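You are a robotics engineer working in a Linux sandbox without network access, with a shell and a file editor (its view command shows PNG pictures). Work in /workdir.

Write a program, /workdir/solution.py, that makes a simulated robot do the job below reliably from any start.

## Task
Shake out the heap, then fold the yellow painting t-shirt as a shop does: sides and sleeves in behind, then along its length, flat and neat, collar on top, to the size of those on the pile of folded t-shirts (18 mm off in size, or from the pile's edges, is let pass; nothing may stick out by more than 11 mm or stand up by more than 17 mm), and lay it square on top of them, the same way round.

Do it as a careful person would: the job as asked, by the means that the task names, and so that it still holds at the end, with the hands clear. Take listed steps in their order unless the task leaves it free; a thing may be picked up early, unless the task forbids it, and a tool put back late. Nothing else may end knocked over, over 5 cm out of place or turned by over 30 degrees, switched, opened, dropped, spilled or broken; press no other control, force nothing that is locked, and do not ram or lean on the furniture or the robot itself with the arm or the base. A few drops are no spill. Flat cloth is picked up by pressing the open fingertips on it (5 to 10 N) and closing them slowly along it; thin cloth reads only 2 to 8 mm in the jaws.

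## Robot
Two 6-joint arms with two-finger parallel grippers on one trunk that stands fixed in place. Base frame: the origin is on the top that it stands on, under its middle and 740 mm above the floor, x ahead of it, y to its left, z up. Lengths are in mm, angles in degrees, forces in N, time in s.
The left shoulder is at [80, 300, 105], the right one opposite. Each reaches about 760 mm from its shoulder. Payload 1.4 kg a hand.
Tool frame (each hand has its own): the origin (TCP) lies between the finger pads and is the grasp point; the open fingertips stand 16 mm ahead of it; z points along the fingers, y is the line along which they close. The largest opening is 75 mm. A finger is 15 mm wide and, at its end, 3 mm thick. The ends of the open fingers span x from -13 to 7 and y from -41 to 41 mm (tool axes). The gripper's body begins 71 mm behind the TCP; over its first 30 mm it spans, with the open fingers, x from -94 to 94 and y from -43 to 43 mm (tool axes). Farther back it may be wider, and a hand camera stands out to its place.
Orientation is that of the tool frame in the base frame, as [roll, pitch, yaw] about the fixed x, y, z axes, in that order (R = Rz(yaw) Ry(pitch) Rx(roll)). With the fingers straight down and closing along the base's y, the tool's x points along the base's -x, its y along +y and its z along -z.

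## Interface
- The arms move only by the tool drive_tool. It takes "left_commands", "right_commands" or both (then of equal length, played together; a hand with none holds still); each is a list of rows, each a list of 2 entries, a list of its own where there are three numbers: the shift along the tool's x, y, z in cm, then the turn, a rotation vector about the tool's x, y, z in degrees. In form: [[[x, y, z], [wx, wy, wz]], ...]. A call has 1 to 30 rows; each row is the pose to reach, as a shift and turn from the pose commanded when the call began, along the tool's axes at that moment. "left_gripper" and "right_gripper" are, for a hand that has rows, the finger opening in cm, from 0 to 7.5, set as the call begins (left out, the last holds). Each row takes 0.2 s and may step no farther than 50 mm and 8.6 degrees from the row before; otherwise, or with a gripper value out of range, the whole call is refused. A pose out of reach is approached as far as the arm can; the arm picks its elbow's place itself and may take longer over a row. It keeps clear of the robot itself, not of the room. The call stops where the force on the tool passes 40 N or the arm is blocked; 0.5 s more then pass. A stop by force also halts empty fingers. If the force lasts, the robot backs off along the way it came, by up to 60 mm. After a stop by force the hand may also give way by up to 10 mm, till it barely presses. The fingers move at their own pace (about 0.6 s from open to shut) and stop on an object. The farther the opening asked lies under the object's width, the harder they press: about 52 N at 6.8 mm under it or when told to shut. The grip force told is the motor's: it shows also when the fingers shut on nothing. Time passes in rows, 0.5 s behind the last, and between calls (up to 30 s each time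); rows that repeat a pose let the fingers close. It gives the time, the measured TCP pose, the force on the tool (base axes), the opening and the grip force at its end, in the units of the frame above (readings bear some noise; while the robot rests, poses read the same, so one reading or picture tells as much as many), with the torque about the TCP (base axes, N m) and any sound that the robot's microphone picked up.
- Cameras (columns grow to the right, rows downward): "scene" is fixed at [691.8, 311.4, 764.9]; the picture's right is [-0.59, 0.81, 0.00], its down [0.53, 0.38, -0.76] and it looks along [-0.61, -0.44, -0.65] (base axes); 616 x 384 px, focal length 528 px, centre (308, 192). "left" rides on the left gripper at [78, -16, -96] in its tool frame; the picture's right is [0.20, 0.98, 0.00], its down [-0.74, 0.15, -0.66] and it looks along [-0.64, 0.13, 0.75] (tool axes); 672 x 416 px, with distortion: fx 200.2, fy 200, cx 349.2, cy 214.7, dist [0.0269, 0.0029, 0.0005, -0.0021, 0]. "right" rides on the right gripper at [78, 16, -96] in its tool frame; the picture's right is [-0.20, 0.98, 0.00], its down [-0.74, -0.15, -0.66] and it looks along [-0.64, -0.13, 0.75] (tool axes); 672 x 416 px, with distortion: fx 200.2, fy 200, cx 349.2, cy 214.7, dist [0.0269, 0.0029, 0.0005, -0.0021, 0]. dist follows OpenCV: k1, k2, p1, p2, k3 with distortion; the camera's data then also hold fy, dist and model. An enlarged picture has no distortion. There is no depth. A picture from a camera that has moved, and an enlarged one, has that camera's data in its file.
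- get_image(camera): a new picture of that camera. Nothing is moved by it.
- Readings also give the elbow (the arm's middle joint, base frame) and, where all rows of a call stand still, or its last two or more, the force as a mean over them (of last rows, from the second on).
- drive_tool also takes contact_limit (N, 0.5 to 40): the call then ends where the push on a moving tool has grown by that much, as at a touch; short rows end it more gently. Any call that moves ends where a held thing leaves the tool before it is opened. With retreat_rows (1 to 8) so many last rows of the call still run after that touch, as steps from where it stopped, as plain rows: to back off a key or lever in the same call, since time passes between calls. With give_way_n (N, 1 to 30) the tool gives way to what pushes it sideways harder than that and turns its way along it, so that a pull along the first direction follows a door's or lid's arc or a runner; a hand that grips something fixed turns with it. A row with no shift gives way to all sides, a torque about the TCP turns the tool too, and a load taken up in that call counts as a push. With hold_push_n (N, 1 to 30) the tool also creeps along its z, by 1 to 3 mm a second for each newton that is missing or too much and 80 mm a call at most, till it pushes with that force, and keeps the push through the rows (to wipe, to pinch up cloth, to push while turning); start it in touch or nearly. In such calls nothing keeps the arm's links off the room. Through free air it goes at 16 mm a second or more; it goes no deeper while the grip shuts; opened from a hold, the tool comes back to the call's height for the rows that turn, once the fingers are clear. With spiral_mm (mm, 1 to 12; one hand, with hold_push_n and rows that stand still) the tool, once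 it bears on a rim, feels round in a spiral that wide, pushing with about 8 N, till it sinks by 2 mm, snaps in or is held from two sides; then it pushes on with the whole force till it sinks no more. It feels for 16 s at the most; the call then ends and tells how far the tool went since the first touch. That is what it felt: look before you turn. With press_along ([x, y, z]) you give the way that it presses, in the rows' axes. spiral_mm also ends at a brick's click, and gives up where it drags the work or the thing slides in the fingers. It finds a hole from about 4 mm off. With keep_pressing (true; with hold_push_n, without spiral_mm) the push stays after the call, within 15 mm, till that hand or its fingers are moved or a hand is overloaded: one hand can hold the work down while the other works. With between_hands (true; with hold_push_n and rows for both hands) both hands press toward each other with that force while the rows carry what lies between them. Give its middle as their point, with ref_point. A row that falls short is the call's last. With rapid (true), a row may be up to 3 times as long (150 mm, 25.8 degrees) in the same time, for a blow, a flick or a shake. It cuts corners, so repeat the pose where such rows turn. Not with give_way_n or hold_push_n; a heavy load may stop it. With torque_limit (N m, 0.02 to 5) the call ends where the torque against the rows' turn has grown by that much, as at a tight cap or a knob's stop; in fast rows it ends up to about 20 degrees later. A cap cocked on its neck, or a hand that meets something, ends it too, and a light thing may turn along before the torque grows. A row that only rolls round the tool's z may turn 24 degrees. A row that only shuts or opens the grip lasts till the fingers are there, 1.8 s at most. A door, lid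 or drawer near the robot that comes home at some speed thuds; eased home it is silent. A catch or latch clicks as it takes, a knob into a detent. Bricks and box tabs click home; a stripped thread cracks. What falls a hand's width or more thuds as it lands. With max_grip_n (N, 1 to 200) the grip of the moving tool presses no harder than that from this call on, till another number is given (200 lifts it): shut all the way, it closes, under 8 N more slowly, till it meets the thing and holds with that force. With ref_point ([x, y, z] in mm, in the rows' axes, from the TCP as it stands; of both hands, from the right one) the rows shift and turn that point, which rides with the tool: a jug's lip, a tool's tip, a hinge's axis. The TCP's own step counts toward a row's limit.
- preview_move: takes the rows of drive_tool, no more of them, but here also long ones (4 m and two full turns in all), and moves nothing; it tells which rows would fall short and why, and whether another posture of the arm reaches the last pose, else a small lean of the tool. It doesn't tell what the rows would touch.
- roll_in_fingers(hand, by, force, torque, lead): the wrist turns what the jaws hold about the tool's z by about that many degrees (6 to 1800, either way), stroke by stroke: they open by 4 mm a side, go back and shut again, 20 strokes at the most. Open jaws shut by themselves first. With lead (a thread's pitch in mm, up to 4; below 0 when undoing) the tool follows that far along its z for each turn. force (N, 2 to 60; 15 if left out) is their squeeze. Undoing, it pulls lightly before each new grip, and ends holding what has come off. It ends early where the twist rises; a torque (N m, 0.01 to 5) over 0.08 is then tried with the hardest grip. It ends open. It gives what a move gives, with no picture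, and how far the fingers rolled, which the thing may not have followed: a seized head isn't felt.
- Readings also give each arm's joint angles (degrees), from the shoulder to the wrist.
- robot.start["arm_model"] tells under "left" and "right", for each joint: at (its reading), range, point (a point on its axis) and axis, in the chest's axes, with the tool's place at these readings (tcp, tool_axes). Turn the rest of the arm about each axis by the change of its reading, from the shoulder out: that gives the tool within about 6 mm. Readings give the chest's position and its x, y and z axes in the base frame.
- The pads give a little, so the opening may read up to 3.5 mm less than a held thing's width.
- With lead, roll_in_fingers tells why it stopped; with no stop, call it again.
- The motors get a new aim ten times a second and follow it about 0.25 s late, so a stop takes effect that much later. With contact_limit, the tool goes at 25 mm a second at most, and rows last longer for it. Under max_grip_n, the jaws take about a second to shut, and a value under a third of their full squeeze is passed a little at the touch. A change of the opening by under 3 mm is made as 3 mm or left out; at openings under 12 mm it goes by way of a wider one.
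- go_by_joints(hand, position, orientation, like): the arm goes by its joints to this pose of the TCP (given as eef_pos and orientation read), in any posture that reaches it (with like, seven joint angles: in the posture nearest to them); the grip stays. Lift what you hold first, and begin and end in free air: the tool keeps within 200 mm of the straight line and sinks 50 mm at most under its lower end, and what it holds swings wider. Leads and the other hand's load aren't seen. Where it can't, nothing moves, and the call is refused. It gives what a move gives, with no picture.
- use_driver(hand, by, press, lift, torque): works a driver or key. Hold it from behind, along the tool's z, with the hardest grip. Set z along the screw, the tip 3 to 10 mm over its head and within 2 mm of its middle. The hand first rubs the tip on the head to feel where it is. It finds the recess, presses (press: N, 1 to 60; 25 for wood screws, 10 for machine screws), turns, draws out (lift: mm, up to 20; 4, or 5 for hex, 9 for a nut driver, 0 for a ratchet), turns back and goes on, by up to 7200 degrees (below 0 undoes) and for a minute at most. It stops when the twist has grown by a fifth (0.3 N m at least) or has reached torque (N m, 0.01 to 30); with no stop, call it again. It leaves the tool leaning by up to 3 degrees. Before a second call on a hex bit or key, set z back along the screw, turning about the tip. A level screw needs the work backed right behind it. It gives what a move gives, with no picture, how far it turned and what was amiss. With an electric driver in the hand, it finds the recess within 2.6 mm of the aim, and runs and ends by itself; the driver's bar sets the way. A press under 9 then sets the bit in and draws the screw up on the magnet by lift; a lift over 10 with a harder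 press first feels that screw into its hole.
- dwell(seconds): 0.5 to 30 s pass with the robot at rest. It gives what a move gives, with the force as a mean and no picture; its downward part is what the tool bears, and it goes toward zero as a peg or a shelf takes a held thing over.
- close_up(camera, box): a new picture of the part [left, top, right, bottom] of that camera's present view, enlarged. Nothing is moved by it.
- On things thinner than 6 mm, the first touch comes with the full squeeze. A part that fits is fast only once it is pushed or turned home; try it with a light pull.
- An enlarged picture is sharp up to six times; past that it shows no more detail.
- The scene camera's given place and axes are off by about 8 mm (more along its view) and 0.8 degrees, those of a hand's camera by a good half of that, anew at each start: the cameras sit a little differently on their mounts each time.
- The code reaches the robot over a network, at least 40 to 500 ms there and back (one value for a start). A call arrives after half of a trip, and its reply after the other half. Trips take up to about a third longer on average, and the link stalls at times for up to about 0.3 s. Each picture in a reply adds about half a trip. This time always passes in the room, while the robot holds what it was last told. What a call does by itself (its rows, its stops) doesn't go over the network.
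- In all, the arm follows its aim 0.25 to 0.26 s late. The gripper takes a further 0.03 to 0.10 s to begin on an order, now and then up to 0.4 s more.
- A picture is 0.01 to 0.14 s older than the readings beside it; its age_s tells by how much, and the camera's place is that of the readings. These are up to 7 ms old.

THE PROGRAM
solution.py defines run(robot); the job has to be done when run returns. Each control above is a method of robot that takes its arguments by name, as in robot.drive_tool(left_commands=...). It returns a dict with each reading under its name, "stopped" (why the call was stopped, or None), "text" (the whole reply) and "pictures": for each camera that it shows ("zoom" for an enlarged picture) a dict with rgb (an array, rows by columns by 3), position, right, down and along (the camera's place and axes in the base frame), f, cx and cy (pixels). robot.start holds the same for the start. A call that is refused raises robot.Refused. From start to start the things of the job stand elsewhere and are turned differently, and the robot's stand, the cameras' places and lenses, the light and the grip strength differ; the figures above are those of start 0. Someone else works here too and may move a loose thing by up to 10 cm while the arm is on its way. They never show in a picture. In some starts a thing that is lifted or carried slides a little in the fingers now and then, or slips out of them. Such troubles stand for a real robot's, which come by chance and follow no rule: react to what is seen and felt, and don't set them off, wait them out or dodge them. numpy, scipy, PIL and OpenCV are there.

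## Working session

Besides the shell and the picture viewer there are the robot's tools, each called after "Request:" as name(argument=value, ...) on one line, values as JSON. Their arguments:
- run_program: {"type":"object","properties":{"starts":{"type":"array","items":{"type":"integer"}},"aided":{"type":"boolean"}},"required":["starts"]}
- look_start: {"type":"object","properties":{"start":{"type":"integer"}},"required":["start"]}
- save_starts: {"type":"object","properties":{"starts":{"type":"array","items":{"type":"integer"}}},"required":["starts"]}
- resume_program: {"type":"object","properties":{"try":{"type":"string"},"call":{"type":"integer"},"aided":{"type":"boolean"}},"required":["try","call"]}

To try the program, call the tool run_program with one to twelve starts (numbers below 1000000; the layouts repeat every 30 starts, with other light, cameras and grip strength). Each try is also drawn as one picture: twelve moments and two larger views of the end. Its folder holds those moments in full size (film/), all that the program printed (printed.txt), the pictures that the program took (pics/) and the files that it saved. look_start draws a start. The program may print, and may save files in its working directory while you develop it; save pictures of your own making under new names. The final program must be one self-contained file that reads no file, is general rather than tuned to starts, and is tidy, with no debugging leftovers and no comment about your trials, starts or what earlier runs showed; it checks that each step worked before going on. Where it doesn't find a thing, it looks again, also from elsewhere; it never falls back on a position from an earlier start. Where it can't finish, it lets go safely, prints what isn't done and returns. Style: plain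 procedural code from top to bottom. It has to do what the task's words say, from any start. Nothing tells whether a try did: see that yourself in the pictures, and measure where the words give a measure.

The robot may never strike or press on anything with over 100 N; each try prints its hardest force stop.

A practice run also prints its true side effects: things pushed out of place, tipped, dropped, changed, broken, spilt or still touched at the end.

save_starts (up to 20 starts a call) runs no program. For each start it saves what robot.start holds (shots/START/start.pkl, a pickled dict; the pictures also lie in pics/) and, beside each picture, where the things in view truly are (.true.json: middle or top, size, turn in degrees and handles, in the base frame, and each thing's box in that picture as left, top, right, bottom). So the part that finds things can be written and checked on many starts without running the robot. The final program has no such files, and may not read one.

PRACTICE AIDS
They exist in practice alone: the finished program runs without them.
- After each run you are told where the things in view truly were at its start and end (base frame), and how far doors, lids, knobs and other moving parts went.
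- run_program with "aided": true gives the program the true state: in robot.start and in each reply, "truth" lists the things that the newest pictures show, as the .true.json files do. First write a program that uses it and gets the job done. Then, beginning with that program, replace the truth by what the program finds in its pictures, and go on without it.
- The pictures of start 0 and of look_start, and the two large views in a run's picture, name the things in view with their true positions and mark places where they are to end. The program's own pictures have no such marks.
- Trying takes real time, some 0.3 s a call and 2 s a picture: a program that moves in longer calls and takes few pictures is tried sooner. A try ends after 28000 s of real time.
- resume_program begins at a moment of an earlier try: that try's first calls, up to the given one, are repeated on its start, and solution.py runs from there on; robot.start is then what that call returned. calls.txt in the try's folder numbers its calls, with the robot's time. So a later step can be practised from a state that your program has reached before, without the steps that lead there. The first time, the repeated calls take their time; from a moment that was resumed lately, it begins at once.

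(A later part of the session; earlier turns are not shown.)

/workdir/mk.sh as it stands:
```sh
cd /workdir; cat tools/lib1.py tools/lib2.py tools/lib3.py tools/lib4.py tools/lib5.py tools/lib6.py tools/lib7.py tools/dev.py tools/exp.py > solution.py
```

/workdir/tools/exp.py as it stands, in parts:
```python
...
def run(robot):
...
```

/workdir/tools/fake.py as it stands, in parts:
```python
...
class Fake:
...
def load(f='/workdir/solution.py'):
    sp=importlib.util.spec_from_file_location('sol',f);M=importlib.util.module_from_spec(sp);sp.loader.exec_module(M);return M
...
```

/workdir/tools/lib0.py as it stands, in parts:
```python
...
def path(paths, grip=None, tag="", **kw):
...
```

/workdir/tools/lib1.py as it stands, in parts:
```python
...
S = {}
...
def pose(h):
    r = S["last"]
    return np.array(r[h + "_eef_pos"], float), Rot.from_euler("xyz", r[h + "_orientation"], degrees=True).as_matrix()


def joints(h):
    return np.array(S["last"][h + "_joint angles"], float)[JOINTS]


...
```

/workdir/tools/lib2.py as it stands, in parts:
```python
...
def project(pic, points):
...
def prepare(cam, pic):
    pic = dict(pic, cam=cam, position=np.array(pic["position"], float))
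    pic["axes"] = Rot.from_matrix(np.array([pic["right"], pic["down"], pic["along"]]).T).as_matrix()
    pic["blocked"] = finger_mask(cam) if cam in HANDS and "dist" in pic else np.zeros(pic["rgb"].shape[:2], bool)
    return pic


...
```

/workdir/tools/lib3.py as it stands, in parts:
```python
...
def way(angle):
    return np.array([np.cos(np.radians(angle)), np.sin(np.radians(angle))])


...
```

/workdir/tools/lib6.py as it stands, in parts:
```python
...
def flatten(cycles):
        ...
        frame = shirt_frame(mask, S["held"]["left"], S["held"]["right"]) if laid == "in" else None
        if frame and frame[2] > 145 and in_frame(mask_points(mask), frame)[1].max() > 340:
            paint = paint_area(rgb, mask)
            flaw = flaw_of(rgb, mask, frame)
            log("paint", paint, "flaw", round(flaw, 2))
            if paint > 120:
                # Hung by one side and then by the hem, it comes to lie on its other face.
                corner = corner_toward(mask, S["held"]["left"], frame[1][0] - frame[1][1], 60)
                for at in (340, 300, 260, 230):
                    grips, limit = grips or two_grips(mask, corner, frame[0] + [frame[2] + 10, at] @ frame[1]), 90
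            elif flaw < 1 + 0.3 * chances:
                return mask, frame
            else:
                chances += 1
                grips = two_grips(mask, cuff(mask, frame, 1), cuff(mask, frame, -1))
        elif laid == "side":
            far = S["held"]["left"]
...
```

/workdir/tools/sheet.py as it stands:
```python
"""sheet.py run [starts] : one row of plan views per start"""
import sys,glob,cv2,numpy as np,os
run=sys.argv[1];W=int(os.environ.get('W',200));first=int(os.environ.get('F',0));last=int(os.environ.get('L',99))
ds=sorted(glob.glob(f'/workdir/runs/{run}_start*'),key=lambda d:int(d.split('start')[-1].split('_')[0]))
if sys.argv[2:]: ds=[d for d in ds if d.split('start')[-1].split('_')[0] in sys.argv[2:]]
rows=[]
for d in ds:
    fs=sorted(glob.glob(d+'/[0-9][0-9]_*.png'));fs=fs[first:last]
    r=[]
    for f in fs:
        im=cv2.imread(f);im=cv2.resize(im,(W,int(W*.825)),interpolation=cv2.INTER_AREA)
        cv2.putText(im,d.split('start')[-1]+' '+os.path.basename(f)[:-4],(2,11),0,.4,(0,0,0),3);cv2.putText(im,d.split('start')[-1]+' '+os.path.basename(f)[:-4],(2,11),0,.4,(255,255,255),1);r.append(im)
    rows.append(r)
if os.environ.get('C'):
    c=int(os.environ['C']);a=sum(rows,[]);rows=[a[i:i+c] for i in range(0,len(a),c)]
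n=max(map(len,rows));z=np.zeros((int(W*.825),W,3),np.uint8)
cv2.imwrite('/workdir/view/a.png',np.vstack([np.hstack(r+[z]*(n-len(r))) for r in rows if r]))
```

```bash
cd /workdir; sed -i 's/for at in (340, 300, 260, 230):/for at in (340, 370, 300, 260):/' tools/lib6.py; sh mk.sh; cat > tools/dry.py <<'F'
"""dry run of the whole job with recorded or drawn pictures"""
import sys,os,pickle,numpy as np,cv2,glob
sys.path.insert(0,'/workdir/tools');import fake
n=sys.argv[1];os.makedirs(f'/tmp/f_start{n}',exist_ok=True);os.chdir(f'/tmp/f_start{n}');os.system('rm -f *')
M=fake.load();F=fake.Fake(M,int(n)%30)
def L(f):
    d=pickle.load(open('/workdir/runs/'+f+'.pkl','rb'));return d[3] if 'st_' in f else d[0]
seq=dict(ov=[f.split('runs/')[1][:-4] for f in sorted(glob.glob('/workdir/runs/010_start14/0[1-4]*.pkl'))+sorted(glob.glob('/workdir/runs/010_start17/06*.pkl'))+sorted(glob.glob('/workdir/runs/010_start12/05*.pkl'))],
  close=['020_start14/02_body','020_start14/04_st_slid','020_start14/06_st_length'])
state=dict(ov=0,close=0,pile=0);c,ang=pickle.load(open('/tmp/piles.pkl','rb'))[int(n)%30]
p0,R0=np.array(F.start['left_eef_pos']),M.Rot.from_euler('xyz',F.start['left_orientation'],degrees=True).as_matrix()
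def photo(h):
    q=M.joints(h)
    for key,Q in (('ov',M.OVERVIEW),('close',M.CLOSE)):
        if np.abs(q-Q[h]).max()<5:
            k=state[key];state[key]+=h=='right';return L(seq[key][min(k,len(seq[key])-1)])[h=='right']
    pic=M.prepare(h,F.start['pictures'][h]);p,R=M.pose(h)
    pic=dict(pic,position=p+R@R0.T@(pic['position']-p0),axes=R@R0.T@pic['axes'],rgb=np.full((416,672,3),150,np.uint8))
    if h=='left' and p[1]>200:
        state['pile']+=1;yellow=M.S.get('dragged')
        t=np.linspace(-1,1,20);e=np.vstack([np.c_[t,0*t+1],np.c_[0*t+1,-t],np.c_[-t,0*t-1],np.c_[0*t-1,t]])*([107.5,122] if not yellow else [100,110])
        u,v=M.project(pic,np.c_[c+e@[M.way(ang+90),M.way(ang)],np.full(80,57 if yellow else 32)])
        cv2.fillPoly(pic['rgb'],[np.int32(np.round(np.c_[u,v]))],(220,170,60) if yellow else (190,70,60))
    return pic
M.photo=photo
d=M.drag_on
def drag(*a): r=d(*a);M.S['dragged']=1;return r
M.drag_on=drag
M.run(F);print(n,'clock',F.r['clock'],c,ang)
F
for n in 15 22 26; do python tools/dry.py $n; grep -vE "^(over|press|shut|arc|open|off|aside|stereo|calib|overview|lift|up|stretch|high|shake|lay|slack|slide) |   T " /tmp/f_start$n/log.txt | cut -c1-200|tail -$([ $n = 15 ] && echo 70 || echo 14); done
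```

```text
15 clock 322.19999999999993 [329.0, 342.0] 27.0
{'opening': 36, 'inset': 22, 'quick': False, 'peak': 130, 'z60': 95, 'over': 4, 'press': 11}
offsets left [-1.2  1.7  0.3  0.9 -0.4 -0.3]
offsets right [ 2.3  4.9 -0.2 -0.2  0.1 -0. ]
strip [328 341] 27 len 244 [(106, -41), (106, -92), (107, -106), (106, -106), (106, -106), (107, -106)]
pile [329. 342.] 27.1 [212.6 242.2] true ([329.0, 342.0, 31.0], 27.0)
strip [328 341] 27 len 244 [(105, -107), (106, -107), (105, -107), (106, -107), (106, -106), (106, -106)]
pile [329. 341.] 26.9 [213.4 242.6] true ([329.0, 342.0, 31.0], 27.0)
VIEW 1 heap area 0.15
VIEW 2 one area 0.26
grips 0.0 {'left': [335, 150], 'right': [392, -172]}
half 206 out -60
VIEW 3 out area 0.64
grips 0.76 {'left': [268, 134], 'right': [251, -156]}
half 192 in -75
VIEW 4 in area 0.88
flaws [174 171 171 165] [71 59] -9 1.8 0 [ 0.7 -0.2  0.3 -0.4  1.6  0. ]
paint 744.0 flaw 1.6
grips 0 {'left': [162, 101], 'right': [467, 145]}
half 196 out -106
VIEW 5 side area 0.61
grips 0.32 {'left': [294, 73], 'right': [252, -195]}
half 210 out -64
VIEW 6 out area 0.91
grips 0.72 {'left': [147, 116], 'right': [158, -176]}
half 192 in -75
VIEW 7 in area 0.91
flaws [175 173 182 175] [21 56] -38 0.0 7 [ 0.   0.6  0.9 -1.7  0.   0.7]
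paint 0.0 flaw 0.92
flip left 174 90 51
flip right 175 90 50
LOOK 8 body
flip left 160 340 -15
flip right 281 291 -56
LOOK 9 sides
strip [306 -64] 0 len 468 [(106, -92), (106, -96), (104, -100), (104, -102), (108, -108), (110, -108), (110, -106), (106, -106), (100, -106), (96, -106), (90, -104), (36, -68)]
raise t=248.2/5 | l [576  24 233] e[0 0 0]/0 tilt48 F[-2  0  0] o4.0 g0 | r [ 578 -151  235] e[0 0 0]/0 tilt43 F[-1  0  0] o4.0 g0 c78 
hem 284.0 held [np.float64(436.0), np.float64(446.0)]
LOOK 11 length
strip [328 341] 27 len 243 [(107, -107), (106, -106), (105, -107), (105, -107), (107, -107), (107, -106)]
pile [329. 341.] 26.9 [213.6 242.4] true ([329.0, 342.0, 31.0], 27.0)
strip [347 -70] 2 len 235 [(71, -107), (106, -110), (107, -106), (105, -109), (102, -110), (111, -109)]
drag t=274.4/6 | l [285 429  70] e[0 0 0]/0 tilt15 F[-2  0  0] o4.0 g0 c531 
    [[325.0, 50.0, 6.0], [291.0, 177.0, 10.0], [140.0, 117.0, 10.0], [157.0, -30.0, 4.0]] [329.0, 342.0, 31.0]
EDGES dragged {(1, 1): [-8, -14], (1, -1): [-9, -13], (-1, 1): [-8, -13], (-1, -1): [-8, -11]} extent [ -8  -7 -13 -11]
nudge (1, 1) [368. 440.] [ 9. 14.]
nudge (-1, 1) [432. 314.] [16. -1.]
nudge (1, -1) [227. 367.] [-16.   2.]
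nudge (-1, -1) [288. 241.] [ -7. -13.]
    [[325.0, 50.0, 6.0], [291.0, 177.0, 10.0], [140.0, 117.0, 10.0], [157.0, -30.0, 4.0]] [329.0, 342.0, 31.0]
EDGES nudged {(1, 1): [-8, -14], (1, -1): [-9, -13], (-1, 1): [-8, -13], (-1, -1): [-8, -11]} extent [ -8  -7 -13 -11]
pat t=314.2/6 | l [366 434 132] e[0 0 0]/0 tilt2 F[-2  0  0] o30.0 g0 c531 
pat t=318.0/6 | l [426 316 132] e[0 0 0]/0 tilt3 F[-2  0  0] o30.0 g0 c518 
    [[325.0, 50.0, 6.0], [291.0, 177.0, 10.0], [140.0, 117.0, 10.0], [157.0, -30.0, 4.0]] [329.0, 342.0, 31.0]
EDGES patted {(1, 1): [-8, -14], (1, -1): [-9, -13], (-1, 1): [-8, -13], (-1, -1): [-8, -11]} extent [ -8  -7 -13 -11]
END 322.19999999999993 12:40:09
22 clock 325.5999999999999 [334.0, 450.0] -21.0
drag t=275.2/6 | l [368 540  71] e[0 0 0]/0 tilt10 F[-2  0  0] o4.0 g0 c549 
    [[325.0, 50.0, 6.0], [291.0, 177.0, 10.0], [140.0, 117.0, 10.0], [157.0, -30.0, 4.0]] [334.0, 450.0, 31.0]
EDGES dragged {(1, 1): [-9, -13], (1, -1): [-1, -9], (-1, 1): [-8, -13], (-1, -1): [-7, -14]} extent [ -1  -7 -13  -9]
nudge (-1, -1) [235. 411.] [-16.  -2.]
nudge (-1, 1) [383. 355.] [ 10. -12.]
nudge (1, 1) [433. 485.] [16.  4.]
nudge (1, -1) [283. 552.] [-8.  5.]
    [[325.0, 50.0, 6.0], [291.0, 177.0, 10.0], [140.0, 117.0, 10.0], [157.0, -30.0, 4.0]] [334.0, 450.0, 31.0]
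EDGES nudged {(1, 1): [-9, -13], (1, -1): [-1, -9], (-1, 1): [-8, -13], (-1, -1): [-7, -14]} extent [ -1  -7 -13  -9]
pat t=317.2/6 | l [427 483 132] e[0 0 0]/0 tilt6 F[-2  0  0] o30.0 g0 c535 
pat t=321.0/6 | l [380 360 132] e[0 0 0]/0 tilt1 F[-2  0  0] o30.0 g0 c518 
    [[325.0, 50.0, 6.0], [291.0, 177.0, 10.0], [140.0, 117.0, 10.0], [157.0, -30.0, 4.0]] [334.0, 450.0, 31.0]
EDGES patted {(1, 1): [-9, -13], (1, -1): [-1, -9], (-1, 1): [-8, -13], (-1, -1): [-7, -14]} extent [ -1  -7 -13  -9]
END 325.5999999999999 12:40:15
26 clock 324.79999999999995 [390.0, 431.0] 9.0
drag t=275.2/5 | l [374 527  71] e[0 0 0]/0 tilt14 F[-2  0 -1] o4.0 g0 c553 
    [[330.0, 23.0, 10.0], [313.0, 170.0, 4.0], [145.0, 90.0, 6.0], [179.0, -37.0, 10.0]] [390.0, 431.0, 31.0]
EDGES dragged {(1, 1): [-9, -13], (1, -1): [-9, -13], (-1, 1): [-7, -13], (-1, -1): [-7, -11]} extent [ -9  -7 -12 -11]
nudge (-1, 1) [479. 372.] [15. -5.]
nudge (1, 1) [457. 511.] [12. 12.]
nudge (1, -1) [300. 486.] [-15.   7.]
nudge (-1, -1) [321. 347.] [-10.  -9.]
    [[330.0, 23.0, 10.0], [313.0, 170.0, 4.0], [145.0, 90.0, 6.0], [179.0, -37.0, 10.0]] [390.0, 431.0, 31.0]
EDGES nudged {(1, 1): [-9, -13], (1, -1): [-9, -13], (-1, 1): [-7, -13], (-1, -1): [-7, -11]} extent [ -9  -7 -12 -11]
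pat t=316.6/6 | l [451 504 132] e[0 0 0]/0 tilt11 F[-2  0 -1] o30.0 g0 c542 
pat t=320.4/6 | l [472 375 132] e[0 0 0]/0 tilt9 F[-2  0 -1] o30.0 g0 c525 
    [[330.0, 23.0, 10.0], [313.0, 170.0, 4.0], [145.0, 90.0, 6.0], [179.0, -37.0, 10.0]] [390.0, 431.0, 31.0]
EDGES patted {(1, 1): [-9, -13], (1, -1): [-9, -13], (-1, 1): [-7, -13], (-1, -1): [-7, -11]} extent [ -9  -7 -12 -11]
END 324.79999999999995 12:40:21
```

Request:
run_program(starts=[24,25,26,27,28,29,30,31,32,33,45,52], aided=true)

```text
start 24: the program ran to its end; ended at 281 s after 178 calls; force stops 0; side effects: none; picture: runs/021_start24/film.png
truly, at the start (base frame, mm): yellow painting t-shirt middle [245.0, 61.0, 35.0], its own corners (two of the hem, then the upper outer ends) [[250.0, 142.0, 2.0], [268.0, 66.0, 1.0], [147.0, 44.0, 1.0], [318.0, 122.0, 3.0]], the middle of its top edge [192.0, -30.0, 2.0], 17% lying open; folded red t-shirt middle [375.0, 373.0, 31.0], turned 90.0 degrees; folded blue t-shirt middle [366.0, 370.0, 10.0], turned 87.0 degrees
truly, at the end (base frame, mm): yellow painting t-shirt middle [388.0, 412.0, 49.0], its own corners (two of the hem, then the upper outer ends) [[348.0, 255.0, 7.0], [331.0, 504.0, 1.0], [416.0, 504.0, 15.0], [360.0, 383.0, 49.0]], the middle of its top edge [289.0, 457.0, 48.0], 30% lying open; folded red t-shirt middle [375.0, 377.0, 31.0], turned 90.0 degrees; folded blue t-shirt middle [366.0, 372.0, 10.0], turned 87.0 degrees

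start 25: the program ran to its end; ended at 386 s after 234 calls; force stops 0; side effects: none; picture: runs/021_start25/film.png
truly, at the start (base frame, mm): yellow painting t-shirt middle [225.0, 79.0, 35.0], its own corners (two of the hem, then the upper outer ends) [[220.0, -2.0, 2.0], [202.0, 74.0, 1.0], [323.0, 96.0, 1.0], [152.0, 18.0, 3.0]], the middle of its top edge [278.0, 170.0, 2.0], 17% lying open; folded red t-shirt middle [333.0, 325.0, 31.0], turned 74.0 degrees; folded blue t-shirt middle [323.0, 325.0, 10.0], turned 71.0 degrees
truly, at the end (base frame, mm): yellow painting t-shirt middle [335.0, 332.0, 54.0], its own corners (two of the hem, then the upper outer ends) [[217.0, 228.0, 24.0], [354.0, 428.0, 34.0], [349.0, 320.0, 50.0], [266.0, 293.0, 47.0]], the middle of its top edge [234.0, 393.0, 48.0], 29% lying open; folded red t-shirt middle [333.0, 325.0, 31.0], turned 74.0 degrees; folded blue t-shirt middle [323.0, 325.0, 10.0], turned 71.0 degrees

start 26: the program ran to its end; ended at 391 s after 228 calls; force stops 0; side effects: none; picture: runs/021_start26/film.png
truly, at the start (base frame, mm): yellow painting t-shirt middle [245.0, 61.0, 35.0], its own corners (two of the hem, then the upper outer ends) [[250.0, 142.0, 2.0], [268.0, 66.0, 1.0], [147.0, 44.0, 1.0], [318.0, 122.0, 3.0]], the middle of its top edge [192.0, -30.0, 2.0], 17% lying open; folded red t-shirt middle [390.0, 431.0, 31.0], turned 99.0 degrees; folded blue t-shirt middle [378.0, 419.0, 10.0], turned 96.0 degrees
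truly, at the end (base frame, mm): yellow painting t-shirt middle [436.0, 425.0, 33.0], its own corners (two of the hem, then the upper outer ends) [[379.0, 194.0, 12.0], [272.0, 339.0, 7.0], [507.0, 437.0, 43.0], [524.0, 499.0, 43.0]], the middle of its top edge [565.0, 538.0, -35.0], 43% lying open; folded red t-shirt middle [390.0, 431.0, 31.0], turned 99.0 degrees; folded blue t-shirt middle [378.0, 419.0, 10.0], turned 96.0 degrees

start 27: the program ran to its end; ended at 326 s after 176 calls; force stops 0; side effects: none; picture: runs/021_start27/film.png
truly, at the start (base frame, mm): yellow painting t-shirt middle [225.0, 79.0, 35.0], its own corners (two of the hem, then the upper outer ends) [[220.0, -2.0, 2.0], [202.0, 74.0, 1.0], [323.0, 96.0, 1.0], [152.0, 18.0, 3.0]], the middle of its top edge [278.0, 170.0, 2.0], 17% lying open; folded red t-shirt middle [368.0, 417.0, 31.0], turned 107.0 degrees; folded blue t-shirt middle [359.0, 404.0, 10.0], turned 104.0 degrees
truly, at the end (base frame, mm): yellow painting t-shirt middle [301.0, 29.0, 7.0], its own corners (two of the hem, then the upper outer ends) [[156.0, -165.0, 2.0], [360.0, -148.0, 3.0], [570.0, 21.0, 5.0], [166.0, 163.0, 1.0]], the middle of its top edge [381.0, 203.0, 19.0], 75% lying open; folded blue t-shirt middle [359.0, 404.0, 10.0], turned 104.0 degrees; folded red t-shirt middle [368.0, 417.0, 31.0], turned 107.0 degrees

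start 28: the program ran to its end; ended at 340 s after 197 calls; force stops 0; side effects: none; picture: runs/021_start28/film.png
truly, at the start (base frame, mm): yellow painting t-shirt middle [225.0, 79.0, 35.0], its own corners (two of the hem, then the upper outer ends) [[220.0, -2.0, 2.0], [202.0, 74.0, 1.0], [323.0, 96.0, 1.0], [152.0, 18.0, 3.0]], the middle of its top edge [278.0, 170.0, 2.0], 17% lying open; folded red t-shirt middle [393.0, 401.0, 31.0], turned 96.0 degrees; folded blue t-shirt middle [381.0, 392.0, 10.0], turned 93.0 degrees
truly, at the end (base frame, mm): yellow painting t-shirt middle [384.0, -7.0, 11.0], its own corners (two of the hem, then the upper outer ends) [[411.0, 167.0, 2.0], [372.0, 141.0, 25.0], [462.0, -187.0, 20.0], [205.0, 56.0, 9.0]], the middle of its top edge [329.0, -150.0, 2.0], 56% lying open; folded red t-shirt middle [393.0, 401.0, 31.0], turned 96.0 degrees; folded blue t-shirt middle [381.0, 392.0, 10.0], turned 93.0 degrees

start 29: the program ran to its end; ended at 281 s after 176 calls; force stops 0; side effects: none; picture: runs/021_start29/film.png
truly, at the start (base frame, mm): yellow painting t-shirt middle [245.0, 61.0, 35.0], its own corners (two of the hem, then the upper outer ends) [[250.0, 142.0, 2.0], [268.0, 66.0, 1.0], [147.0, 44.0, 1.0], [318.0, 122.0, 3.0]], the middle of its top edge [192.0, -30.0, 2.0], 17% lying open; folded red t-shirt middle [334.0, 375.0, 31.0], turned 106.0 degrees; folded blue t-shirt middle [325.0, 362.0, 10.0], turned 104.0 degrees
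truly, at the end (base frame, mm): yellow painting t-shirt middle [349.0, 377.0, 53.0], its own corners (two of the hem, then the upper outer ends) [[277.0, 295.0, 51.0], [264.0, 437.0, 58.0], [314.0, 405.0, 47.0], [349.0, 299.0, 51.0]], the middle of its top edge [240.0, 342.0, 43.0], 30% lying open; folded red t-shirt middle [334.0, 375.0, 31.0], turned 106.0 degrees; folded blue t-shirt middle [325.0, 362.0, 10.0], turned 104.0 degrees

start 30: the program ran to its end; ended at 414 s after 264 calls; force stops 0; side effects: none; picture: runs/021_start30/film.png
truly, at the start (base frame, mm): yellow painting t-shirt middle [245.0, 61.0, 35.0], its own corners (two of the hem, then the upper outer ends) [[250.0, 142.0, 2.0], [268.0, 66.0, 1.0], [147.0, 44.0, 1.0], [318.0, 122.0, 3.0]], the middle of its top edge [192.0, -30.0, 2.0], 17% lying open; folded red t-shirt middle [357.0, 412.0, 31.0], turned 97.0 degrees; folded blue t-shirt middle [345.0, 401.0, 10.0], turned 95.0 degrees
truly, at the end (base frame, mm): yellow painting t-shirt middle [362.0, 378.0, 50.0], its own corners (two of the hem, then the upper outer ends) [[365.0, 170.0, 10.0], [373.0, 297.0, 1.0], [409.0, 474.0, 69.0], [341.0, 516.0, 57.0]], the middle of its top edge [415.0, 438.0, 43.0], 25% lying open; folded red t-shirt middle [357.0, 412.0, 31.0], turned 98.0 degrees; folded blue t-shirt middle [345.0, 402.0, 10.0], turned 95.0 degrees

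start 31: the program ran to its end; ended at 461 s after 293 calls; force stops 0; side effects: none; picture: runs/021_start31/film.png
truly, at the start (base frame, mm): yellow painting t-shirt middle [225.0, 79.0, 35.0], its own corners (two of the hem, then the upper outer ends) [[220.0, -2.0, 2.0], [202.0, 74.0, 1.0], [323.0, 96.0, 1.0], [152.0, 18.0, 3.0]], the middle of its top edge [278.0, 170.0, 2.0], 17% lying open; folded red t-shirt middle [322.0, 417.0, 31.0], turned 98.0 degrees; folded blue t-shirt middle [310.0, 406.0, 10.0], turned 95.0 degrees
truly, at the end (base frame, mm): yellow painting t-shirt middle [324.0, 363.0, 41.0], its own corners (two of the hem, then the upper outer ends) [[299.0, 359.0, 51.0], [264.0, 489.0, 43.0], [277.0, 262.0, 24.0], [284.0, 258.0, 14.0]], the middle of its top edge [394.0, 283.0, 2.0], 26% lying open; folded red t-shirt middle [313.0, 462.0, 31.0], turned 99.0 degrees; folded blue t-shirt middle [306.0, 429.0, 10.0], turned 96.0 degrees

start 32: the program ran to its end; ended at 344 s after 191 calls; force stops 0; side effects: none; picture: runs/021_start32/film.png
truly, at the start (base frame, mm): yellow painting t-shirt middle [245.0, 61.0, 35.0], its own corners (two of the hem, then the upper outer ends) [[250.0, 142.0, 2.0], [268.0, 66.0, 1.0], [147.0, 44.0, 1.0], [318.0, 122.0, 3.0]], the middle of its top edge [192.0, -30.0, 2.0], 17% lying open; folded red t-shirt middle [346.0, 387.0, 31.0], turned 86.0 degrees; folded blue t-shirt middle [337.0, 388.0, 10.0], turned 83.0 degrees
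truly, at the end (base frame, mm): yellow painting t-shirt middle [386.0, -7.0, 11.0], its own corners (two of the hem, then the upper outer ends) [[213.0, -110.0, 4.0], [254.0, 165.0, 2.0], [497.0, 158.0, 7.0], [409.0, -188.0, 1.0]], the middle of its top edge [422.0, -62.0, 6.0], 61% lying open; folded red t-shirt middle [346.0, 387.0, 31.0], turned 86.0 degrees; folded blue t-shirt middle [337.0, 388.0, 10.0], turned 83.0 degrees

start 33: the program ran to its end; ended at 318 s after 189 calls; force stops 0; side effects: none; picture: runs/021_start33/film.png
truly, at the start (base frame, mm): yellow painting t-shirt middle [225.0, 79.0, 35.0], its own corners (two of the hem, then the upper outer ends) [[220.0, -2.0, 2.0], [202.0, 74.0, 1.0], [323.0, 96.0, 1.0], [152.0, 18.0, 3.0]], the middle of its top edge [278.0, 170.0, 2.0], 17% lying open; folded red t-shirt middle [324.0, 383.0, 31.0], turned 83.0 degrees; folded blue t-shirt middle [315.0, 387.0, 10.0], turned 80.0 degrees
truly, at the end (base frame, mm): yellow painting t-shirt middle [400.0, -62.0, 9.0], its own corners (two of the hem, then the upper outer ends) [[280.0, 167.0, 2.0], [409.0, 188.0, 2.0], [410.0, -162.0, 1.0], [290.0, -206.0, 1.0]], the middle of its top edge [489.0, -243.0, 20.0], 63% lying open; folded red t-shirt middle [324.0, 383.0, 31.0], turned 83.0 degrees; folded blue t-shirt middle [315.0, 387.0, 10.0], turned 80.0 degrees

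start 45: the program ran to its end; ended at 443 s after 279 calls; force stops 0; side effects: none; picture: runs/021_start45/film.png
truly, at the start (base frame, mm): yellow painting t-shirt middle [225.0, 79.0, 35.0], its own corners (two of the hem, then the upper outer ends) [[220.0, -2.0, 2.0], [202.0, 74.0, 1.0], [323.0, 96.0, 1.0], [152.0, 18.0, 3.0]], the middle of its top edge [278.0, 170.0, 2.0], 17% lying open; folded red t-shirt middle [329.0, 342.0, 31.0], turned 117.0 degrees; folded blue t-shirt middle [322.0, 334.0, 10.0], turned 114.0 degrees
truly, at the end (base frame, mm): yellow painting t-shirt middle [349.0, 371.0, 52.0], its own corners (two of the hem, then the upper outer ends) [[318.0, 255.0, 50.0], [243.0, 424.0, 50.0], [347.0, 492.0, 38.0], [367.0, 288.0, 56.0]], the middle of its top edge [227.0, 322.0, 45.0], 30% lying open; folded red t-shirt middle [327.0, 344.0, 31.0], turned 118.0 degrees; folded blue t-shirt middle [320.0, 335.0, 10.0], turned 115.0 degrees

start 52: the program ran to its end; ended at 445 s after 266 calls; force stops 0; side effects: none; picture: runs/021_start52/film.png
truly, at the start (base frame, mm): yellow painting t-shirt middle [225.0, 79.0, 35.0], its own corners (two of the hem, then the upper outer ends) [[220.0, -2.0, 2.0], [202.0, 74.0, 1.0], [323.0, 96.0, 1.0], [152.0, 18.0, 3.0]], the middle of its top edge [278.0, 170.0, 2.0], 17% lying open; folded red t-shirt middle [334.0, 450.0, 31.0], turned 69.0 degrees; folded blue t-shirt middle [324.0, 448.0, 10.0], turned 67.0 degrees
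truly, at the end (base frame, mm): yellow painting t-shirt middle [314.0, 423.0, 44.0], its own corners (two of the hem, then the upper outer ends) [[187.0, 296.0, 7.0], [204.0, 516.0, 3.0], [359.0, 412.0, 50.0], [411.0, 398.0, 71.0]], the middle of its top edge [465.0, 356.0, 17.0], 39% lying open; folded red t-shirt middle [334.0, 450.0, 31.0], turned 69.0 degrees; folded blue t-shirt middle [324.0, 448.0, 10.0], turned 67.0 degrees
```

```bash
cd /workdir; W=135 python tools/sheet.py 021; for d in runs/021_start*; do echo "== $d"; grep -E "^(pile|grips|half|paint|END|Trace|.*Error)" $d/log.txt | cut -c1-70 | sed "s/'left': //; s/'right': //" | tr '\n' ';' | cut -c1-1500; echo; done
```

```text
== runs/021_start24
pile [380. 391.] 0.0 [200. 226.] true ([375.0, 373.0, 31.0], 0.0);grips 0.0 {[297, 144], [372, -83]};half 155 out 0;grips 0.0 {[356, 243], [487, -126]};half 237 out 0;grips 0.75 {[221, 63], [280, -215]};half 167 in -20;paint 0.0 flaw 1.0;pile [379. 392.] 0.0 [202. 228.] true ([375.0, 376.0, 31.0], 0.0);END 280.3 13:20:06;

== runs/021_start25
pile [340. 331.] -18.4 [191.8 211.4] true ([333.0, 325.0, 31.0], -16.0;pile [339. 332.] -16.6 [190.4 210.8] true ([333.0, 325.0, 31.0], -16.0;grips 0.0 {[302, 120], [322, -261]};half 263 out -97;grips 0.0 {[488, 137], [232, -207]};half 253 out -87;grips 0.75 {[300, 51], [269, -228]};half 162 in -64;paint 0.0 flaw 2.16;grips 0 {[506, 103], [503, -246]};half 245 out -78;grips 0.77 {[223, 76], [215, -196]};half 157 in -64;paint 0.0 flaw 0.97;pile [340. 332.] -15.9 [192.2 211. ] true ([333.0, 325.0, 31.0], -16.0;END 385.9 13:31:19;

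== runs/021_start26
pile [391. 443.] 7.3 [198.  220.8] true ([390.0, 431.0, 31.0], 9.0);pile [392. 442.] 8.1 [197.6 220. ] true ([390.0, 431.0, 31.0], 9.0);grips 0.0 {[297, 158], [358, -124]};half 241 out 0;grips 0.1 {[335, -34], [499, -228]};half 158 out 0;grips 0.37 {[213, 164], [201, -62]};half 140 out 0;grips 0.56 {[275, 134], [220, -131]};half 162 in -20;paint 0.0 flaw 2.21;grips 0 {[466, 130], [433, -266]};half 243 out 0;grips 0.78 {[216, 164], [208, -135]};half 172 in -20;paint 0.0 flaw 0.68;pile [393. 442.] 8.1 [197.8 220.6] true ([390.0, 431.0, 31.0], 9.0);END 390.4 13:32:02;

== runs/021_start27
pile [380. 436.] 17.2 [200.8 225. ] true ([368.0, 417.0, 31.0], 17.0);pile [380. 437.] 15.8 [200.2 223.4] true ([368.0, 417.0, 31.0], 17.0);grips 0.0 {[285, 170], [245, -158]};half 204 out 0;grips 0.22 {[315, 59], [464, -210]};half 192 out 0;grips 0.0 {[434, 194], [274, -119]};half 246 out 0;grips 0.0 {[398, 219], [222, -26]};half 187 out 0;grips 0.65 {[236, 110], [214, -167]};half 187 in -20;paint 256.0 flaw 5.25;grips 0.0 {[459, -100], [158, -189]};half 195 out 0;grips 0.0 {[511, 169], [213, 91]};grips 0.0 {[508, 169], [248, -207]};half 264 out 0;grips 0.21 {[273, -102], [505, -231]};half 169 in -20;END 325.6 13:25:26;

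== runs/021_start28
pile [397. 401.] 4.6 [198.2 222.8] true ([393.0, 401.0, 31.0], 6.0);pile [398. 401.] 5.6 [199.4 222.8] true ([393.0, 401.0, 31.0], 6.0);grips 0.0 {[282, 153], [290, -150]};half 215 out 0;grips 0.0 {[257, -78], [488, -178]};half 190 out 0;grips 0.07 {[218, 166], [255, -176]};half 242 out 0;grips 0.0 {[231, 142], [496, -220]};half 263 out -17;grips 0.01 {[503, 225], [313, -29]};half 200 out 0;grips 0.49 {[240, 106], [263, -148]};half 222 out 0;grips 0.0 {[232, 140], [390, -200]};half 223 out 0;grips 0.03 {[495, 194], [240, 93]};half 180 out 0;grips 0.0 {[487, 123], [149, -17]};half 226 out 0;grips 0.01 {[512, 172], [254, -26]};half 203 out 0;END 339.6 13:28:03;

== runs/021_start29
pile [331. 370.] 15.9 [201.4 224.8] true ([334.0, 375.0, 31.0], 16.0);pile [330. 371.] 16.1 [200.4 224.2] true ([334.0, 375.0, 31.0], 16.0);grips 0.0 {[307, 165], [321, -164]};half 260 out -61;grips 0.0 {[532, 107], [300, -186]};half 229 out -31;grips 0.48 {[291, 162], [275, -149]};half 179 in -31;paint 0.0 flaw 0.81;pile [331. 371.] 16.1 [201.6 223.6] true ([334.0, 375.0, 31.0], 16.0);END 280.4 13:17:17;

== runs/021_start30
pile [370. 407.] 7.0 [193.2 216.4] true ([357.0, 412.0, 31.0], 7.0);grips 0.0 {[329, 150], [327, -162]};half 190 out 0;grips 0.72 {[249, 207], [187, -64]};half 159 in -20;paint 836.0 flaw 1.37;grips 0 {[141, 112], [476, 148]};half 207 out -117;grips 0.0 {[209, -126], [513, -295]};half 216 out 0;grips 0.0 {[433, 236], [514, -193]};half 255 out -2;grips 0.78 {[263, 152], [237, -128]};half 162 in -20;paint 0.0 flaw 1.26;grips 0 {[444, 202], [461, -215]};half 250 out 0;grips 0.77 {[186, 138], [191, -151]};half 149 in -20;paint 0.0 flaw 0.85;pile [371. 407.] 6.7 [194. 214.] true ([357.0, 412.0, 31.0], 7.0);END 413.3 13:33:59;

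== runs/021_start31
pile [321. 417.] 7.7 [201.8 226.6] true ([322.0, 417.0, 31.0], 8.0);grips 0.0 {[318, 150], [301, -187]};half 230 out 0;grips 0.05 {[487, 206], [375, -53]};half 230 out 0;grips 0.34 {[305, 16], [335, -227]};half 265 out -8;grips 0.0 {[239, 102], [493, -261]};half 258 out -1;grips 0.78 {[250, 155], [252, -141]};half 173 in -20;paint 892.0 flaw 1.46;grips 0 {[140, 125], [452, 145]};half 169 out -79;grips 1 {[250, 85], [491, 73]};half 146 in -20;paint 0.0 flaw 2.34;grips 0 {[408, 175], [433, -208]};half 233 out 0;grips 0.78 {[179, 134], [172, -147]};half 164 in -20;paint 0.0 flaw 0.82;pile [319. 418.] 8.1 [203.2 227.8] true ([322.0, 417.0, 31.0], 8.0);END 460.3 13:38:37;

== runs/021_start32
pile [353. 392.] -3.6 [202.2 225.6] true ([346.0, 387.0, 31.0], -4.0);grips 0.0 {[330, 162], [336, -165]};half 200 out 0;grips 0.73 {[240, 213], [202, -38]};half 135 in -20;paint 1060.0 flaw 1.74;grips 0 {[128, 101], [473, 89]};half 202 out -112;grips 0.0 {[257, 76], [233, -273]};half 218 out 0;grips 0.0 {[262, 195], [211, -122]};half 224 out 0;grips 0.53 {[235, 158], [240, -117]};half 214 out 0;grips 0.05 {[251, 99], [323, -198]};half 215 out 0;grips 0.31 {[251, 170], [263, -163]};half 217 out 0;grips 0.0 {[211, 150], [330, -209]};half 233 out 0;grips 0.01 {[240, -10], [434, -220]};half 183 out 0;END 344.1 13:31:05;

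== runs/021_start33
pile [321. 403.] -5.7 [206.4 234. ] true ([324.0, 383.0, 31.0], -7.0);grips 0.0 {[367, 190], [363, -124]};half 219 out 0;grips 0.0 {[315, 196], [497, -162]};half 239 out 0;grips 0.76 {[272, 129], [274, -157]};half 170 in -20;paint 980.0 flaw 1.57;grips 0 {[143, 130], [489, 132]};half 204 out -114;grips 0.0 {[255, 84], [226, -284]};half 228 out 0;grips 0.0 {[272, 167], [225, -151]};half 203 out 0;grips 0.05 {[265, 216], [207, -99]};half 228 out 0;grips 0.0 {[239, 117], [374, -258]};half 241 out 0;grips 0.0 {[227, 127], [387, -200]};half 216 out 0;grips 0.0 {[224, 101], [437, -236]};half 235 out 0;END 318.1 13:27:42;

== runs/021_start45
pile [335. 345.] 25.2 [203.2 225.8] true ([329.0, 342.0, 31.0], 27.0);pile [335. 343.] 26.6 [202.8 227.4] true ([329.0, 342.0, 31.0], 27.0);grips 0.0 {[303, 138], [406, -172]};half 234 out -77;grips 0.0 {[386, 172], [515, -254]};half 265 out -95;grips 0.33 {[296, -165], [501, -335]};half 155 in -74;paint 260.0 flaw 3.43;grips 0 {[186, 43], [496, 48]};half 168 out -78;grips 1 {[225, 100], [496, 87]};half 162 in -74;paint 0.0 flaw 20.0;grips 0 {[528, 54], [475, -282]};half 243 out -86;grips 0.78 {[202, 61], [197, -250]};grips 0.0 {[499, 117], [442, -277]};half 241 out -85;grips 0.78 {[202, 21], [207, -284]};half 175 in -74;paint 0.0 flaw 1.13;pile [335. 343.] 26.6 [204.2 228.2] true ([329.0, 342.0, 31.0], 27.0);END 442.9 13:37:22;

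== runs/021_start52
pile [335. 451.] -18.4 [191.2 222.4] true ([334.0, 450.0, 31.0], -21.0;pile [334. 453.] -20.2 [199.2 221.8] true ([334.0, 450.0, 31.0], -21.0;grips 0.0 {[302, 162], [382, -143]};half 199 out 0;grips 0.0 {[400, 208], [256, -103]};half 213 out 0;grips 0.0 {[444, 212], [498, -185]};half 217 out 0;grips 0.78 {[213, 160], [228, -139]};half 177 in -20;paint 1044.0 flaw 1.08;grips 0 {[139, 118], [452, 146]};half 169 out -79;grips 1 {[229, 92], [494, 58]};half 153 in -20;paint 0.0 flaw 3.68;grips 0 {[435, 124], [418, -225]};half 218 out 0;grips 0.76 {[195, 148], [221, -132]};half 167 in -20;paint 0.0 flaw 1.16;pile [334. 453.] -20.0 [198.2 222. ] true ([334.0, 450.0, 31.0], -21.0;END 444.6 13:35:02;
```

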